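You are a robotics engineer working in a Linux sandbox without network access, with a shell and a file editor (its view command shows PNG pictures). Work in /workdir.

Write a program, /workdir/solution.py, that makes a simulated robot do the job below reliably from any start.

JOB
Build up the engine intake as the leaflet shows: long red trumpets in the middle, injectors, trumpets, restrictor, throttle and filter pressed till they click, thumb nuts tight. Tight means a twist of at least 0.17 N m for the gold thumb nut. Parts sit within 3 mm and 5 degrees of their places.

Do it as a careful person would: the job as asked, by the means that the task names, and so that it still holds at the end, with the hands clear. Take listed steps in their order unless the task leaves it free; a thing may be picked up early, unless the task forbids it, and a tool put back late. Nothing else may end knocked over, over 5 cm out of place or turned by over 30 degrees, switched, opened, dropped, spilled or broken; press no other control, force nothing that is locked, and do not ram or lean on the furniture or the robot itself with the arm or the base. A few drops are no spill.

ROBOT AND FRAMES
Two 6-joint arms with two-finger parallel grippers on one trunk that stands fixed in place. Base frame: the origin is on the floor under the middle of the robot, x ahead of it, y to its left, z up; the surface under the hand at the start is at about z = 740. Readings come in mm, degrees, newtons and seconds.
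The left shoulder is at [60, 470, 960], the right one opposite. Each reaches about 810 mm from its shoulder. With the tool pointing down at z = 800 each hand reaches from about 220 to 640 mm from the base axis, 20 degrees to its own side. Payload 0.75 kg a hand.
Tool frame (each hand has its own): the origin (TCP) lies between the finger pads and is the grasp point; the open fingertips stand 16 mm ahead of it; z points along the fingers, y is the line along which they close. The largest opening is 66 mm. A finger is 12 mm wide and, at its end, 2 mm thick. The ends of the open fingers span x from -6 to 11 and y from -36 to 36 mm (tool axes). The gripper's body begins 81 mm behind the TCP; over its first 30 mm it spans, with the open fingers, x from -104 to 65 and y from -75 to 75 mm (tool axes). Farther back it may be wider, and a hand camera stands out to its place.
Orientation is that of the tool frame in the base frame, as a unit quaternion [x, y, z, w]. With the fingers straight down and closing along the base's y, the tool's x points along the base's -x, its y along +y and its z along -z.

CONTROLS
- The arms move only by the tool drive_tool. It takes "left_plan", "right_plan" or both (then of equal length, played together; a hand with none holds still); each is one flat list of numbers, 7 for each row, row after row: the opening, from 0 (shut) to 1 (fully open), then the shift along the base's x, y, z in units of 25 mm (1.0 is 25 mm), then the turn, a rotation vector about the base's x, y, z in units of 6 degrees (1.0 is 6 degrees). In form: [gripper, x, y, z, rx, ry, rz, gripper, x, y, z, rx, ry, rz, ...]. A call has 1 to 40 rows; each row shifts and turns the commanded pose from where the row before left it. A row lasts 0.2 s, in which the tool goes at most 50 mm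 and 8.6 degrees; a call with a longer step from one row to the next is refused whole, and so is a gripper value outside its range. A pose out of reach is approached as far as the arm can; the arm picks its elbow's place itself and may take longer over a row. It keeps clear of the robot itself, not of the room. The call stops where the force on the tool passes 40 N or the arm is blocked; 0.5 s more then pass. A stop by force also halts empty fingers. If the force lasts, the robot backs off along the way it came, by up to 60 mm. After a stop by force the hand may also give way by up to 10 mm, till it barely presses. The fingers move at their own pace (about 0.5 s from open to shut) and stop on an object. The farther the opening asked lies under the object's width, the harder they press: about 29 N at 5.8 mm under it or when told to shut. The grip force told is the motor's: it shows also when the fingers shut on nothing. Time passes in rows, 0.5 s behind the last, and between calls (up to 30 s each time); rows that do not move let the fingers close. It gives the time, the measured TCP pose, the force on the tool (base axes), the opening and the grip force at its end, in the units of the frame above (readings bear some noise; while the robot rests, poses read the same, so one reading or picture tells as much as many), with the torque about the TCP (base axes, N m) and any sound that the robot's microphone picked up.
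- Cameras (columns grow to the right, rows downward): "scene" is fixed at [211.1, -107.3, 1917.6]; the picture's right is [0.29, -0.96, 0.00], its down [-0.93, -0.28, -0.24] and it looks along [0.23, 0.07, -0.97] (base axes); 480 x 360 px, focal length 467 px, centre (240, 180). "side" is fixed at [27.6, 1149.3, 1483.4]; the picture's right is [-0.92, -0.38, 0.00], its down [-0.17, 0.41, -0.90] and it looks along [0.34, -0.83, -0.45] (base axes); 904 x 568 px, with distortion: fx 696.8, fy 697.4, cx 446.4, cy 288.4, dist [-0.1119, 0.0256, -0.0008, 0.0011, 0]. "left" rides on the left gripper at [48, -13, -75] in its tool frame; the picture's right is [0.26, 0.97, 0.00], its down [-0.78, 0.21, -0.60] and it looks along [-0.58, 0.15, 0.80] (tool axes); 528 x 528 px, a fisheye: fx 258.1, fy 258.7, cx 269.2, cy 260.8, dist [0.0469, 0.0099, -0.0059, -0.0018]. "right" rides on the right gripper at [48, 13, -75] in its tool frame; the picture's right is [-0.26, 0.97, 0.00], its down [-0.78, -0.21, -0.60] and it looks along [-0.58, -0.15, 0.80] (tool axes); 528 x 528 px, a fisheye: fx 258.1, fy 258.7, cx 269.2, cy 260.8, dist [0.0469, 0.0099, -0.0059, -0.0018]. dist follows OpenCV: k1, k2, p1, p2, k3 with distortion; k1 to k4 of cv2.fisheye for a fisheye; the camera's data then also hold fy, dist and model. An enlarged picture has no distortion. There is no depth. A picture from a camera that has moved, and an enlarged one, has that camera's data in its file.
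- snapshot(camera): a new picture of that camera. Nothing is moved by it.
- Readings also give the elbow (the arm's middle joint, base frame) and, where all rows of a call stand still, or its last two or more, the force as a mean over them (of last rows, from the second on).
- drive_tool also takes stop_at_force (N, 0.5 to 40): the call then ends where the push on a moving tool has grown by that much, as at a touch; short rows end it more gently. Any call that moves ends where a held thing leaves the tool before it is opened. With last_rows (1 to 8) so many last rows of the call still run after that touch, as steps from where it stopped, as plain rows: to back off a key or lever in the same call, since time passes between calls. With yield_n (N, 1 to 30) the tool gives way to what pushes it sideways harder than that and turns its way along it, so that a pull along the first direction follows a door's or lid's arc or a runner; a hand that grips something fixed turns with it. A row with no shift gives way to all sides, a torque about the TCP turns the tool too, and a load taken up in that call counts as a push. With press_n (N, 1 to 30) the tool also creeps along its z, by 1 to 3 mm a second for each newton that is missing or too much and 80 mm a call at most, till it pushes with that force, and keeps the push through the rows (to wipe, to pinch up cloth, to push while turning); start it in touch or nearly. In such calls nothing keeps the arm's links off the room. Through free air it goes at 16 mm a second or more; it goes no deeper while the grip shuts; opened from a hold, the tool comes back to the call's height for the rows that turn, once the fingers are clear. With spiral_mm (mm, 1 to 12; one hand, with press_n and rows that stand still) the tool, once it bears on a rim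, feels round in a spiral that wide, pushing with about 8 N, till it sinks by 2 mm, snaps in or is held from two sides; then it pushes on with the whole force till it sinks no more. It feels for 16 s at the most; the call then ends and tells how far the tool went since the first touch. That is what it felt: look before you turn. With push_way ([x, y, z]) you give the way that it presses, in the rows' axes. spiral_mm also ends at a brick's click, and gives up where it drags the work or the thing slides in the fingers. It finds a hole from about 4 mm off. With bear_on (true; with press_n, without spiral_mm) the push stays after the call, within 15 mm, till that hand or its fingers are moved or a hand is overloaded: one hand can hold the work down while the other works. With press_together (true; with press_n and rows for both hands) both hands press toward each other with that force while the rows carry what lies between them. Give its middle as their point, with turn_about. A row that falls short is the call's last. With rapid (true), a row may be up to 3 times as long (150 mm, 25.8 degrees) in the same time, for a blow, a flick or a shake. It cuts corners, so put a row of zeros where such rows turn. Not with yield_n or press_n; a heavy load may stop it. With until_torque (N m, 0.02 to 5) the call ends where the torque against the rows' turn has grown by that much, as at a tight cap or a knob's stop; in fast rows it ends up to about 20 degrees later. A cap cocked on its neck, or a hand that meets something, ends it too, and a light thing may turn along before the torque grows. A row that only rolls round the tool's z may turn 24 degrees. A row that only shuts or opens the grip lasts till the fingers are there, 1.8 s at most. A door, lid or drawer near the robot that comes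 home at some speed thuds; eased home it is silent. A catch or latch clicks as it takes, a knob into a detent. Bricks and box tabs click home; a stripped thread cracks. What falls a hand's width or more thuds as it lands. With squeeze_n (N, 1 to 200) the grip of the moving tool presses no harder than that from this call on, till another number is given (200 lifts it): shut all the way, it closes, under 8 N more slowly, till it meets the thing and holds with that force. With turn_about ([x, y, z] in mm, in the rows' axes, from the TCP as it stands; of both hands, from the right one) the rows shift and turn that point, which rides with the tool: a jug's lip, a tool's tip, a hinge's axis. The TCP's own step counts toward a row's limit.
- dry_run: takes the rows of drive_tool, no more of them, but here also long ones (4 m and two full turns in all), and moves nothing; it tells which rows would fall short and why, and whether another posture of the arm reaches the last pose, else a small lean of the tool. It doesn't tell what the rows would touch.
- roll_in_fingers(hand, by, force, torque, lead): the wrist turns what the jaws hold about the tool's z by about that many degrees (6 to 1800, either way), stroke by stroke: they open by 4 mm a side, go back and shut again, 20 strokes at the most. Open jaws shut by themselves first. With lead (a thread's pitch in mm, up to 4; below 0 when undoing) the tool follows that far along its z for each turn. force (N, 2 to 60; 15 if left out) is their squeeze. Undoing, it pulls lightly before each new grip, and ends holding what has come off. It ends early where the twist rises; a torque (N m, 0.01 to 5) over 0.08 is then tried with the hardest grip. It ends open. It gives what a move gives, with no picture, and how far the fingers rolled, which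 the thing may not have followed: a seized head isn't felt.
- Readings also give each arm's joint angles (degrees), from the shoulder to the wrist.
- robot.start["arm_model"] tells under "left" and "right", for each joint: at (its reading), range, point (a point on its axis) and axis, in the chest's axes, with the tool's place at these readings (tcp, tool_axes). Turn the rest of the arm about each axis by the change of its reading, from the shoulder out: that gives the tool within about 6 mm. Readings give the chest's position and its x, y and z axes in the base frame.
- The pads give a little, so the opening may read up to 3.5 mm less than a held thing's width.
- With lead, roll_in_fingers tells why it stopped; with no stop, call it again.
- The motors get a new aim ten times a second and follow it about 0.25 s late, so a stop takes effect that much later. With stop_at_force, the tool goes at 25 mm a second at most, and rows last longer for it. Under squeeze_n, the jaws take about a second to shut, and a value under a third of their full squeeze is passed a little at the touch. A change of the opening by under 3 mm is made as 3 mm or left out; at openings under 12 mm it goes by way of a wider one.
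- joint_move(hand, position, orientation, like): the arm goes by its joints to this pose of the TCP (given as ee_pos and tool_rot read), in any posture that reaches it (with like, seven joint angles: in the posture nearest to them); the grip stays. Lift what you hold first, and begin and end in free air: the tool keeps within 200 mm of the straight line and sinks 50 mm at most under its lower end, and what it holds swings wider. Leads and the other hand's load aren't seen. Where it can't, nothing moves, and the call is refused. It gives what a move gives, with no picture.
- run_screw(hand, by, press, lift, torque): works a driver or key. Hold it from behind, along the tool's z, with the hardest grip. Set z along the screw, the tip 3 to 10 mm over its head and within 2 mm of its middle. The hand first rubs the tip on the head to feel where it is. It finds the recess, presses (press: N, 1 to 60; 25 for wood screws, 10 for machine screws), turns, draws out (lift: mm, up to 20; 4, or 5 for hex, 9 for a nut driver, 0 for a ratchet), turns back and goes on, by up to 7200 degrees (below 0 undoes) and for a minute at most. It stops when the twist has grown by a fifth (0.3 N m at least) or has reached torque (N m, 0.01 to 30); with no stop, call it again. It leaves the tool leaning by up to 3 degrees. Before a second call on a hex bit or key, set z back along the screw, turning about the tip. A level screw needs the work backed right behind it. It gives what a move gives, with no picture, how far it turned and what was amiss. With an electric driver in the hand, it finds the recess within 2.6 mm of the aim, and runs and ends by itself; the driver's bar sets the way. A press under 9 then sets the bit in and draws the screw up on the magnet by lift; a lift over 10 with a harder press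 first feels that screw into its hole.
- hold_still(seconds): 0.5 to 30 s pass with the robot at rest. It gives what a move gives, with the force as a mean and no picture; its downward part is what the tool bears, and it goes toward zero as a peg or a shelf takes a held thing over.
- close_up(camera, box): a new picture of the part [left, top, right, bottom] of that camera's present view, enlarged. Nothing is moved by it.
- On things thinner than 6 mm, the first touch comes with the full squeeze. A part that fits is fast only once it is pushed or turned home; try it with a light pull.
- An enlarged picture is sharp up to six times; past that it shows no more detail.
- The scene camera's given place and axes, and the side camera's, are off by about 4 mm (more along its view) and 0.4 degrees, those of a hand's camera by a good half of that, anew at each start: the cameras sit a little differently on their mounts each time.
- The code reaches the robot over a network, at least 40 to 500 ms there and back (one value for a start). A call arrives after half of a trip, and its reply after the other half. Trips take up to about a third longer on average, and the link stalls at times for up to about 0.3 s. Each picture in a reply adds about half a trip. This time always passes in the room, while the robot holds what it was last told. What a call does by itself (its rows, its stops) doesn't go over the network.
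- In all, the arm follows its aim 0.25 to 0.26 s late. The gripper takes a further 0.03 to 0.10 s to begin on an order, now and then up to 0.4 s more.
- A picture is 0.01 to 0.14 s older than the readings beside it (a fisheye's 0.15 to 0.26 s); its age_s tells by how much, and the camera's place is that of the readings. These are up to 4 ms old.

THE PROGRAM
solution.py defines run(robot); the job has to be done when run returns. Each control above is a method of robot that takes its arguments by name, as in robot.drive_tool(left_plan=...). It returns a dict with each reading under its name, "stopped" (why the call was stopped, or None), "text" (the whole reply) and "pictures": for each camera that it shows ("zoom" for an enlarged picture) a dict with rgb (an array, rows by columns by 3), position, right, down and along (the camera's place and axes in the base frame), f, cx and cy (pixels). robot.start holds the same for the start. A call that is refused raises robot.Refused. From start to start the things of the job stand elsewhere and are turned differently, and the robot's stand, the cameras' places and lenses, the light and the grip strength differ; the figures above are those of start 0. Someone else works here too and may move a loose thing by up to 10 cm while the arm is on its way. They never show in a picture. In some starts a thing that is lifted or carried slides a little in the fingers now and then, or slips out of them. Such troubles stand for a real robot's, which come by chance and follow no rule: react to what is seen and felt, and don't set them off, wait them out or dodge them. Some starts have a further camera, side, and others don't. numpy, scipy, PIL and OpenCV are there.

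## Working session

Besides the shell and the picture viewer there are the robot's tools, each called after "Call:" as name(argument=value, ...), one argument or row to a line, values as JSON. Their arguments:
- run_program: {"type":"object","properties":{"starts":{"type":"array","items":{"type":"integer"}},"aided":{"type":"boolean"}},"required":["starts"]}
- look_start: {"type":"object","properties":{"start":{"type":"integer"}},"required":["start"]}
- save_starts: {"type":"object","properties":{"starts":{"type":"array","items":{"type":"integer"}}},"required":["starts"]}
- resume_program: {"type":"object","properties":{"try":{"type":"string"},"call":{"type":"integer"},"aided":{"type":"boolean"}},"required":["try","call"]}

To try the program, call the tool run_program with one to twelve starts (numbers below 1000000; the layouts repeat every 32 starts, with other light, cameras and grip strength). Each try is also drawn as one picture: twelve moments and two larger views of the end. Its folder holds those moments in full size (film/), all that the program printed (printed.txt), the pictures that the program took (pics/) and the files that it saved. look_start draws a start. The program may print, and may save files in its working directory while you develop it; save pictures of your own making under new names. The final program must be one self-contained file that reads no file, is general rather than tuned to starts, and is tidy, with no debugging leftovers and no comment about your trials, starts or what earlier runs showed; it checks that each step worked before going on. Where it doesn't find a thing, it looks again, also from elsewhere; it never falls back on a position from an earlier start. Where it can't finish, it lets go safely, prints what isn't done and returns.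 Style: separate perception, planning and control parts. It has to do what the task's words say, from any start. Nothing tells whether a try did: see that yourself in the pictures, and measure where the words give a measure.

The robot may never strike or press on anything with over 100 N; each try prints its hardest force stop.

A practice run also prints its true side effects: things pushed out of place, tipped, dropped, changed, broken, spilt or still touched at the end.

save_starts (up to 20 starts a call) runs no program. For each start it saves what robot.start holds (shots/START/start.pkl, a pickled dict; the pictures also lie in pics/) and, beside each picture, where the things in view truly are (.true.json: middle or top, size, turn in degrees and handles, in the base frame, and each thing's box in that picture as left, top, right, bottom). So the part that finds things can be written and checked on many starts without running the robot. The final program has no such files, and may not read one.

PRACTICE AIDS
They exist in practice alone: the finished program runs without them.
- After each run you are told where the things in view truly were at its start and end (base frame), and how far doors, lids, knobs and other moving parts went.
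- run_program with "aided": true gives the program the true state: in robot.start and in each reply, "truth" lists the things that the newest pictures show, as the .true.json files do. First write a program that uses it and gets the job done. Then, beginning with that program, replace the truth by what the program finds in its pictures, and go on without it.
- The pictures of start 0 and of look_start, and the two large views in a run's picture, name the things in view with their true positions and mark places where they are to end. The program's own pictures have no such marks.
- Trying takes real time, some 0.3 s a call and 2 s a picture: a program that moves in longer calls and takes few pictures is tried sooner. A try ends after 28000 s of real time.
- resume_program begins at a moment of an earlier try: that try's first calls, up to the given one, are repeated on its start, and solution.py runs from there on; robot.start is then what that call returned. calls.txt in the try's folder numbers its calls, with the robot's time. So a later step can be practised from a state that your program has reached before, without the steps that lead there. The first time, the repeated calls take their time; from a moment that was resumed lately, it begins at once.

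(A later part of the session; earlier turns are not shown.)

```bash
cd /workdir && ls && ls src dev && wc -l src/* && cat mk.sh
```

```text
dev
mk.sh
pics
runs
shots
solution.py
src
src_v1
src_v2
src_v3
src_v4
start0
tmp
dev:
a1.py
a2.py
an.py
b1.py
bundle.py
cam.py
cl.py
dk.py
e1.py
e2.py
e3.py
e4.py
e5.py
ed.py
exp_base.py
fi1.py
fi2.py
fi3.py
fitload.py
fl.py
hooks.py
k1.py
k2.py
kin.py
lg.sh
m1.py
m2.py
m3.py
m4.py
mos.py
nut.py
nut2.py
p1.py
p2.py
p3.py
p4.py
prof.py
raw.py
s1.py
s2.py
sh.py
st.py
t1.py
t10.py
t11.py
t12.py
t13.py
t14.py
t15.py
t16.py
t17.py
t18.py
t19.py
t2.py
t3.py
t4.py
t5.py
t6.py
t7.py
t8.py
t9.py
th1.py
vis.py
x1.py
x10.py
x11.py
x12.py
x2.py
x3.py
x4.py
x5.py
x6.py
x7.py
x8.py
x9.py
xlib.py

src:
a_head.py
b_solids.py
c_things.py
cc_robot.py
d_vision.py
e_survey.py
f_plan.py
g_arm.py
h_bench.py
i_job.py
  121 src/a_head.py
  170 src/b_solids.py
  129 src/c_things.py
   70 src/cc_robot.py
  226 src/d_vision.py
  119 src/e_survey.py
  296 src/f_plan.py
  258 src/g_arm.py
  120 src/h_bench.py
  341 src/i_job.py
 1850 total
#!/bin/bash
cd /workdir; export LC_ALL=C
if [ -z "$1" ]; then cat src/*.py > solution.py; else cat src/*.py dev/hooks.py dev/xlib.py dev/$1.py > solution.py; fi
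python -c "exec(open('/workdir/solution.py').read())"
```

```bash
cd /workdir && cat src/a_head.py src/b_solids.py src/c_things.py
```

```text
"""Builds up the engine intake on its jig with two soft arms.

The file has five parts: geometry, the shapes of the things, perception, planning and
control; the job itself comes last. Lengths are in mm and angles in radians unless a name
says otherwise. A pose is a 4 x 4 matrix.
"""
import itertools

import cv2
import numpy as np
from scipy.spatial import ConvexHull
from scipy.spatial.transform import Rotation


class Mishap(Exception):
    """Something that went wrong and may come right with a new look and a new try."""


class Trouble(Exception):
    """Something that keeps the job from going on."""


# ======================================================================================
# Geometry
# ======================================================================================
DEG = np.pi / 180
UP = np.array([0.0, 0.0, 1.0])


def rot_x(a):
    c, s = np.cos(a), np.sin(a)
    return np.array([[1, 0, 0], [0, c, -s], [0, s, c]])


def rot_y(a):
    c, s = np.cos(a), np.sin(a)
    return np.array([[c, 0, s], [0, 1, 0], [-s, 0, c]])


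def rot_z(a):
    c, s = np.cos(a), np.sin(a)
    return np.array([[c, -s, 0], [s, c, 0], [0, 0, 1]])


def rot_of(vector):
    return cv2.Rodrigues(np.asarray(vector, float))[0]


def rotvec(R):
    return Rotation.from_matrix(R).as_rotvec()


def pose(R=np.eye(3), p=(0, 0, 0)):
    T = np.eye(4)
    T[:3, :3], T[:3, 3] = R, p
    return T


def upright(x, y, z, yaw=0.0):
    return pose(rot_z(yaw), (x, y, z))


def spun(T, angle):
    """A pose turned about its own z axis."""
    return T @ pose(rot_z(angle))


def inv(T):
    return pose(T[:3, :3].T, -T[:3, :3].T @ T[:3, 3])


def apply(T, points):
    return np.asarray(points, float) @ T[:3, :3].T + T[:3, 3]


def shifted(T, by):
    return pose(T[:3, :3], T[:3, 3] + by)


def nudge(twist):
    """The pose of a small shift (first three numbers) and turn (last three)."""
    return pose(rot_of(twist[3:]), twist[:3])


def twist_of(T):
    return np.r_[T[:3, 3], rotvec(T[:3, :3])]


def yaw_of(T):
    return np.arctan2(T[1, 0] - T[0, 1], T[0, 0] + T[1, 1])


def tilt_of(T):
    return np.arccos(np.clip(T[2, 2], -1, 1))


def wrap(angle, period=2 * np.pi):
    return (angle + period / 2) % period - period / 2


def length(v):
    return np.linalg.norm(v, axis=-1)


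def spread(shift, turn_deg):
    """Six standard deviations from those of a shift (mm) and of a turn (degrees)."""
    return np.r_[np.broadcast_to(shift, 3), np.broadcast_to(turn_deg, 3) * DEG]


def apart(A, B, shift, turn_deg):
    """How far two poses are apart, in units of a shift (mm) and a turn (degrees)."""
    return length(twist_of(inv(A) @ B) / spread(shift, turn_deg))


def between(A, B, step, turn_step=7.5 * DEG):
    """Evenly spaced poses on the straight way from A to B, without A."""
    shift, turn = B[:3, 3] - A[:3, 3], rotvec(B[:3, :3] @ A[:3, :3].T)
    count = int(max(length(shift) / step, length(turn) / turn_step)) + 1
    return [pose(rot_of(turn * t) @ A[:3, :3], A[:3, 3] + shift * t) for t in np.arange(1, count + 1) / count]


# ======================================================================================
# Shapes
# ======================================================================================
def line_samples(a, b, step):
    a, b = np.asarray(a, float), np.asarray(b, float)
    n = max(1, int(length(b - a) / step))
    t = (np.arange(n) + 0.5) / n
    return a + t[:, None] * (b - a), np.tile((b - a) / length(b - a), (n, 1))


def ring_samples(x, y, z, radius, step):
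    n = max(12, int(2 * np.pi * radius / step))
    a = np.arange(n) * 2 * np.pi / n
    return (np.c_[x + radius * np.cos(a), y + radius * np.sin(a), np.full(n, z)],
            np.c_[-np.sin(a), np.cos(a), np.zeros(n)])


class Round:
    """A turned solid. Its outer wall and its bore are lists of (radius, height) going up;
    rings are its circular edges that show well."""

    def __init__(self, wall, bore=None, rings=(), at=(0, 0), outline=True):
        self.wall = np.array(wall, float)
        self.bore = None if bore is None else np.array(bore, float)
        self.rings, self.at, self.outline = rings, np.array(at, float), outline
        reach = self.wall[:, 0].max()
        self.low = np.r_[self.at - reach, self.wall[0, 1]]
        self.high = np.r_[self.at + reach, self.wall[-1, 1]]

    def distance(self, P):
        """Roughly how far points lie outside the solid (negative inside)."""
        r, z = length(P[..., :2] - self.at), P[..., 2]
        side = r - np.interp(z, self.wall[:, 1], self.wall[:, 0])
        if self.bore is not None:
            side = np.maximum(side, np.interp(z, self.bore[:, 1], self.bore[:, 0]) - r)
        return box_distance(side, np.maximum(self.low[2] - z, z - self.high[2]))

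    def edges(self, eye, step):
        found = [ring_samples(*self.at, z, r, step) for r, z in self.rings]
        away = eye[:2] - self.at
        for (r0, z0), (r1, z1) in zip(self.wall, self.wall[1:]) if self.outline else ():
            if z1 - z0 < 2:
                continue
            graze = (r0 + (r1 - r0) * (eye[2] - z0) / (z1 - z0)) / max(length(away), 1e-6)
            for sign in (-1, 1) if abs(graze) < 0.95 else ():
                a = np.arctan2(away[1], away[0]) + sign * np.arccos(graze)
                out = np.array([np.cos(a), np.sin(a)])
                found.append(line_samples([*(self.at + r0 * out), z0], [*(self.at + r1 * out), z1], step))
        return found


class Knurl(Round):
    """A round solid with a hole and a fluted rim; the flutes show only in a fine picture."""

    def __init__(self, radius, depth, flutes, hole, z0, z1):
        super().__init__(cylinder(radius, z0, z1), cylinder(hole, z0, z1), [(hole, z1)], outline=False)
        self.radius, self.depth, self.flutes = radius, depth, flutes

    def distance(self, P):
        return super().distance(P) + self.depth * (length(P[..., :2]) > self.radius / 2)

    def edges(self, eye, step):
        depth, count = (self.depth, 7 * self.flutes) if step < 1.4 else (0.0, int(2 * np.pi * self.radius / step))
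        a = np.linspace(0, 2 * np.pi, count, endpoint=False)
        rim = lambda a: (self.radius + depth * np.cos(self.flutes * a))[:, None] * np.c_[np.cos(a), np.sin(a)]
        along = np.c_[rim(a + 1e-3) - rim(a), np.zeros(len(a))]
        return super().edges(eye, step) + [(np.c_[rim(a), np.full(len(a), z)], along / length(along)[:, None])
                                           for z in self.wall[:, 1]]


class Slab:
    """A prism over a convex outline (counter-clockwise), with round holes (x, y, radius).
    levels are the heights at which the outline shows as an edge."""

    def __init__(self, outline, z0, z1, holes=(), levels=None, sparse=1.0):
        self.outline, self.holes, self.sparse = np.array(outline, float), holes, sparse
        self.levels = (z1,) if levels is None else levels
        along = np.roll(self.outline, -1, 0) - self.outline
        self.normals = np.c_[along[:, 1], -along[:, 0]] / length(along)[:, None]
        self.offsets = (self.normals * self.outline).sum(1)
        self.low, self.high = np.r_[self.outline.min(0), z0], np.r_[self.outline.max(0), z1]

    def distance(self, P):
        side = (P[..., :2] @ self.normals.T - self.offsets).max(-1)
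        for x, y, r in self.holes:
            side = np.maximum(side, r - length(P[..., :2] - (x, y)))
        return box_distance(side, np.maximum(self.low[2] - P[..., 2], P[..., 2] - self.high[2]))

    def edges(self, eye, step):
        found = [ring_samples(x, y, self.high[2], r, step) for x, y, r in self.holes]
        for z in self.levels:
            for a, b in zip(self.outline, np.roll(self.outline, -1, 0)):
                found.append(line_samples([*a, z], [*b, z], step * self.sparse))
        return found


class Hull:
    """The convex hull of corners; lines are the pairs of corners that show as edges."""

    def __init__(self, corners, lines=(), sparse=1.0):
        self.corners, self.lines, self.sparse = np.array(corners, float), lines, sparse
        self.planes = np.unique(ConvexHull(self.corners).equations.round(6), axis=0)
        self.low, self.high = self.corners.min(0), self.corners.max(0)

    def distance(self, P):
        return (P @ self.planes[:, :3].T + self.planes[:, 3]).max(-1)

    def edges(self, eye, step):
        return [line_samples(self.corners[a], self.corners[b], step * self.sparse) for a, b in self.lines]


class Laid:
    """A solid at a pose of its own within a thing; the pose may also squash it."""

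    def __init__(self, solid, T):
        self.solid, self.T, self.back = solid, T, np.linalg.inv(T)
        corners = apply(T, box_corners(solid))
        self.low, self.high = corners.min(0), corners.max(0)

    def distance(self, P):
        return self.solid.distance(apply(self.back, P))

    def edges(self, eye, step):
        return [(apply(self.T, points), tangents @ self.T[:3, :3].T)
                for points, tangents in self.solid.edges(apply(self.back, eye), step)]


def box_corners(solid):
    return list(itertools.product(*zip(solid.low, solid.high)))


def box_distance(a, b):
    return np.hypot(np.maximum(a, 0), np.maximum(b, 0)) + np.minimum(np.maximum(a, b), 0)


def rectangle(x0, x1, y0, y1):
    return [(x0, y0), (x1, y0), (x1, y1), (x0, y1)]


def clipped(half_x, half_y, cut_x, cut_y):
    """A rectangle about the origin with its corners cut off."""
    half = [(half_x, cut_y - half_y), (half_x, half_y - cut_y), (half_x - cut_x, half_y), (cut_x - half_x, half_y)]
    return half + [(-x, -y) for x, y in half]


def cylinder(radius, z0, z1):
    return [(radius, z0), (radius, z1)]


class Body:
    """Solids at a pose."""

    def __init__(self, solids, T):
        self.solids, self.T = solids, T

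    def distance(self, points, within):
        """How far points lie outside the body; `within` for all that lie farther."""
        P = apply(inv(self.T), points)
        least = np.full(P.shape[:-1], float(within))
        for solid in self.solids:
            near = ((P > solid.low - within) & (P < solid.high + within)).all(-1)
            if near.any():
                least[near] = np.minimum(least[near], solid.distance(P[near]))
        return least

    def corners(self):
        """For each solid, points whose convex hull covers it."""
        return [apply(self.T, s.corners if isinstance(s, Hull) else box_corners(s)) for s in self.solids]




class Kind:
    """What is known about a sort of thing. Its frame lies in the middle of its foot, turned as it
    is on the finished intake. period is the turn after which it looks the same (0 if round);
    face is the height of the edges that show best from above; paint, if it has a colour, is the
    range of its hue (degrees) and its least saturation. A soft kind is squashed by the fingers."""

    def __init__(self, name, solids, count, face, paint=None, period=0.0, soft=False):
        self.name, self.solids, self.count = name, solids, count
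        self.face, self.paint, self.period, self.soft = face, paint, period, soft
        self.low = np.min([s.low for s in solids], 0)
        self.high = np.max([s.high for s in solids], 0)
        self.height = self.high[2]
        self.middle = np.array([0, 0, self.height / 2])
        self.flipped = pose(rot_y(np.pi), 2 * self.middle)
        self.lying = self.on_its_side() if isinstance(solids[0], Round) else None

    def on_its_side(self):
        """The pose in which it lies over the origin with its top toward +x."""
        radii, heights = (self.solids[0].wall - (0, self.middle[2])).T
        level, slope = min(((radii * np.cos(a) - heights * np.sin(a)).max(), a) for a in np.arange(-15, 15, 0.5) * DEG)
        R = rot_y(np.pi / 2 - slope)
        return pose(R, level * UP - R @ self.middle)


def board(half_width, run, rise):
    corners = [(x, y, z) for x, z in ((0, 2), (run, rise), (run, 0)) for y in (-half_width, half_width)]
    return Hull(corners, [(0, 1), (0, 2), (1, 3), (2, 3)], sparse=2)


def trumpet(height):
    wall = [(18.3, 0), (18.3, 7.5), (21, 7.5), (21, 10.5), (19, 12.5), (19, height - 14), (21.5, height - 6),
            (26, height - 2), (26, height)]
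    bore = [(16, 0), (16, height - 14), (19.5, height - 4), (23.5, height)]
    return [Round(wall, bore, [(26, height - 0.5), (21, 7.5)])]


TABLE_Z = 740.0
CYLINDERS_Y = (-105, -35, 35, 105)
STUDS_Y = (-70, 70)
FRONT_X = -78.0
PLATE_Z, BOSS_Z, DECK_Z, FRONT_TIP_Z, REAR_TIP_Z = 13.9, 25.9, 55.9, 90.3, 130.3
FLUTE = 20 * DEG
RACK_SLOTS_Y, RACK_FLOOR_Z = (-82.5, -27.5, 27.5, 82.5), 6.5
THROTTLE_SHAFT = pose(rot_x(np.pi / 2), (0, 0, 19.4))

JIG = Kind("jig", [
    Slab(rectangle(-114, 50, -150, 150), 0, 7.4, levels=(), sparse=2),
    Slab(rectangle(-112.8, -99.2, -30, 30), 7, 8.2),
    Slab(rectangle(-94, 26, -128, 128), 7.4, PLATE_Z, sparse=2),
    Slab(clipped(44, 148, 5.3, 17.8), 47, DECK_Z, holes=[(0, y, 19) for y in CYLINDERS_Y], sparse=2),
    *[Round(cylinder(23, PLATE_Z, 47), cylinder(19, PLATE_Z, 47), at=(0, y), outline=False) for y in CYLINDERS_Y],
    *[Round([(11, PLATE_Z), (11, BOSS_Z - 1), (10, BOSS_Z)], [(5.3, PLATE_Z), (5.3, BOSS_Z - 0.8), (6, BOSS_Z)],
            [(11, PLATE_Z), (5.3, BOSS_Z - 0.8)], at=(FRONT_X, y)) for y in CYLINDERS_Y],
    *[Round(cylinder(2.85, PLATE_Z, FRONT_TIP_Z), at=(FRONT_X, y)) for y in STUDS_Y],
    *[Round(cylinder(2.85, DECK_Z, REAR_TIP_Z), at=(0, y)) for y in STUDS_Y],
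], 1, DECK_Z, period=2 * np.pi)
LEAFLET = Kind("leaflet", [board(210, 149, 259)], 1, 2, period=2 * np.pi)
RACK = Kind("rack", [Slab(rectangle(-20, 20, -105, 105), 0, 17, sparse=1.5)], 1, 17, (20, 50, 0.3), np.pi)
INJECTOR = Kind("injector", [
    Round([(4.2, 0), (4.9, 0.9), (4.9, 11), (7.7, 11), (7.7, 23), (8, 23), (8, 40), (5.6, 44.5), (4.9, 44.5), (4.9, 51.3), (3.4, 52.8)],
          rings=[(4.9, 0.9), (7.7, 11), (8, 23), (4.9, 51.3), (3.4, 52.8)]),
    Slab(rectangle(-15.4, -6, -6, 6), 29.4, 38, levels=(29.4,)),
    Laid(Slab(rectangle(30.3, 36.7, -4.3, 4.3), 0, 15.4), pose(rot_y(-np.pi / 2))),
], 4, 52.8, (105, 160, 0.5), 2 * np.pi)
PILLAR = Kind("pillar", [
    Round(cylinder(9, 0, 46), [(3.25, 0), (3.25, 45), (4.2, 46)], [(9, 45.3), (3.25, 45), (4.2, 46), (9, 0.7)]),
], 2, 45.3)
RAIL = Kind("fuel rail", [
    Slab(rectangle(-11, 11, -122, 122), 0, 18, holes=[(0, y, 3.5) for y in STUDS_Y], levels=(0, 18)),
    Slab(rectangle(-7, 7, -138, 138), 2, 16, levels=()),
], 1, 18, (250, 300, 0.35), np.pi)
NUT = Kind("thumb nut", [Knurl(11.1, 0.45, 18, 3.3, 3, 13), Round(cylinder(7, 0, 3), outline=False)], 4, 13, (34, 64, 0.5))
SHORT = Kind("short trumpet", trumpet(36), 2, 36, (195, 240, 0.45))
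LONG = Kind("long trumpet", trumpet(50), 2, 50, (-16, 12, 0.6))
COVER = Kind("plenum cover", [
    Slab(clipped(41, 145, 5.2, 17.4), 0, 62, holes=[(0, y, 3.7) for y in STUDS_Y], sparse=2),
    Round([(23.1, 62), (23.1, 75), (21.9, 76)], [(18.2, 62), (18.2, 75), (19.2, 76)], [(23.1, 75), (21.9, 76), (18.2, 75), (23.1, 63)]),
], 1, 62, period=np.pi)
RESTRICTOR = Kind("restrictor", [
    Round([(17.9, 0), (17.9, 9), (21.8, 9), (21.8, 13.8), (18.2, 15.5), (13.1, 35), (13.1, 41), (21.9, 47), (21.9, 59)],
          [(14, 0), (10, 40), (18, 50), (18, 58), (19.4, 59)], [(21.9, 59), (19.4, 59), (21.9, 47), (21.8, 9.5)]),
], 1, 59, (12, 34, 0.7))
THROTTLE = Kind("throttle", [
    Round([(17.9, 0), (17.9, 9), (22.9, 9), (22.9, 28.5), (22, 29.4), (17.9, 29.4), (17.9, 38.3), (17.2, 39)],
          cylinder(14.9, 0, 39), [(17.9, 38.3), (14.9, 38.4), (22.9, 28.5), (22.9, 9.8)]),
    Laid(Round(cylinder(8, 23, 27.1), rings=[(8, 23), (8, 27.1)]), THROTTLE_SHAFT),
    Laid(Round(cylinder(2.4, -25, 23), rings=[(2.4, -25)]), THROTTLE_SHAFT),
], 1, 39, period=2 * np.pi)
FILTER = Kind("air filter", [
    Round([(28.5, 0), (28.5, 12.1), (27.6, 12.1), (23.1, 51.3), (24.5, 51.3), (24.5, 60.4), (12, 62.3)],
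          rings=[(28.5, 0.5), (28.5, 12.1), (24.5, 51.3), (24.5, 60.4)]),
], 1, 60.4, soft=True)
STAND = Kind("room that the arms leave round their stand", [Slab(rectangle(-300, 182, -700, 700), 0, 105)], 1, 105)


class Thing(Body):
    """A thing in the room. Once it is set on the jig it has a seat, and `move` is the transfer that
    brought it there."""

    def __init__(self, kind, T):
        super().__init__(kind.solids, T)
        self.kind = kind
        self.seat, self.move, self.clicked = None, None, False


class Seat:
    """Where a part belongs on the jig. It first meets what takes it `depth` above that, and comes to
    `rest` above it till it is pressed or screwed home. host is the kind that takes it, if not the jig."""

    def __init__(self, kind, x, y, z, depth, rest=0.0, host=None):
        self.kind, self.T, self.depth, self.rest, self.host = kind, pose(p=(x, y, z)), depth, rest, host


LEAFLET_STEPS = (
    ("injectors", [Seat(INJECTOR, FRONT_X, y, 15.5, 10.5, 1.5) for y in CYLINDERS_Y]),
    ("rail pillars", [Seat(PILLAR, FRONT_X, y, PLATE_Z, FRONT_TIP_Z - PLATE_Z) for y in STUDS_Y]),
    ("fuel rail", [Seat(RAIL, FRONT_X, 0, 60, FRONT_TIP_Z - 60)]),
    ("nuts on the rail", [Seat(NUT, FRONT_X, y, 78, FRONT_TIP_Z - 78, 6.3) for y in STUDS_Y]),
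    ("trumpets", [Seat(LONG if abs(y) < 70 else SHORT, 0, y, 48, 8, 1.5) for y in CYLINDERS_Y]),
    ("plenum cover", [Seat(COVER, 0, 0, DECK_Z, REAR_TIP_Z - DECK_Z)]),
    ("nuts on the cover", [Seat(NUT, 0, y, 118, REAR_TIP_Z - 118, 6.3) for y in STUDS_Y]),
    ("restrictor", [Seat(RESTRICTOR, 0, 0, 123, 9, 1.5, COVER)]),
    ("throttle", [Seat(THROTTLE, 0, 0, 173, 9, 1.5, RESTRICTOR)]),
    ("air filter", [Seat(FILTER, 0, 0, 204.5, 7.5, 1.0, THROTTLE)]),
)
```

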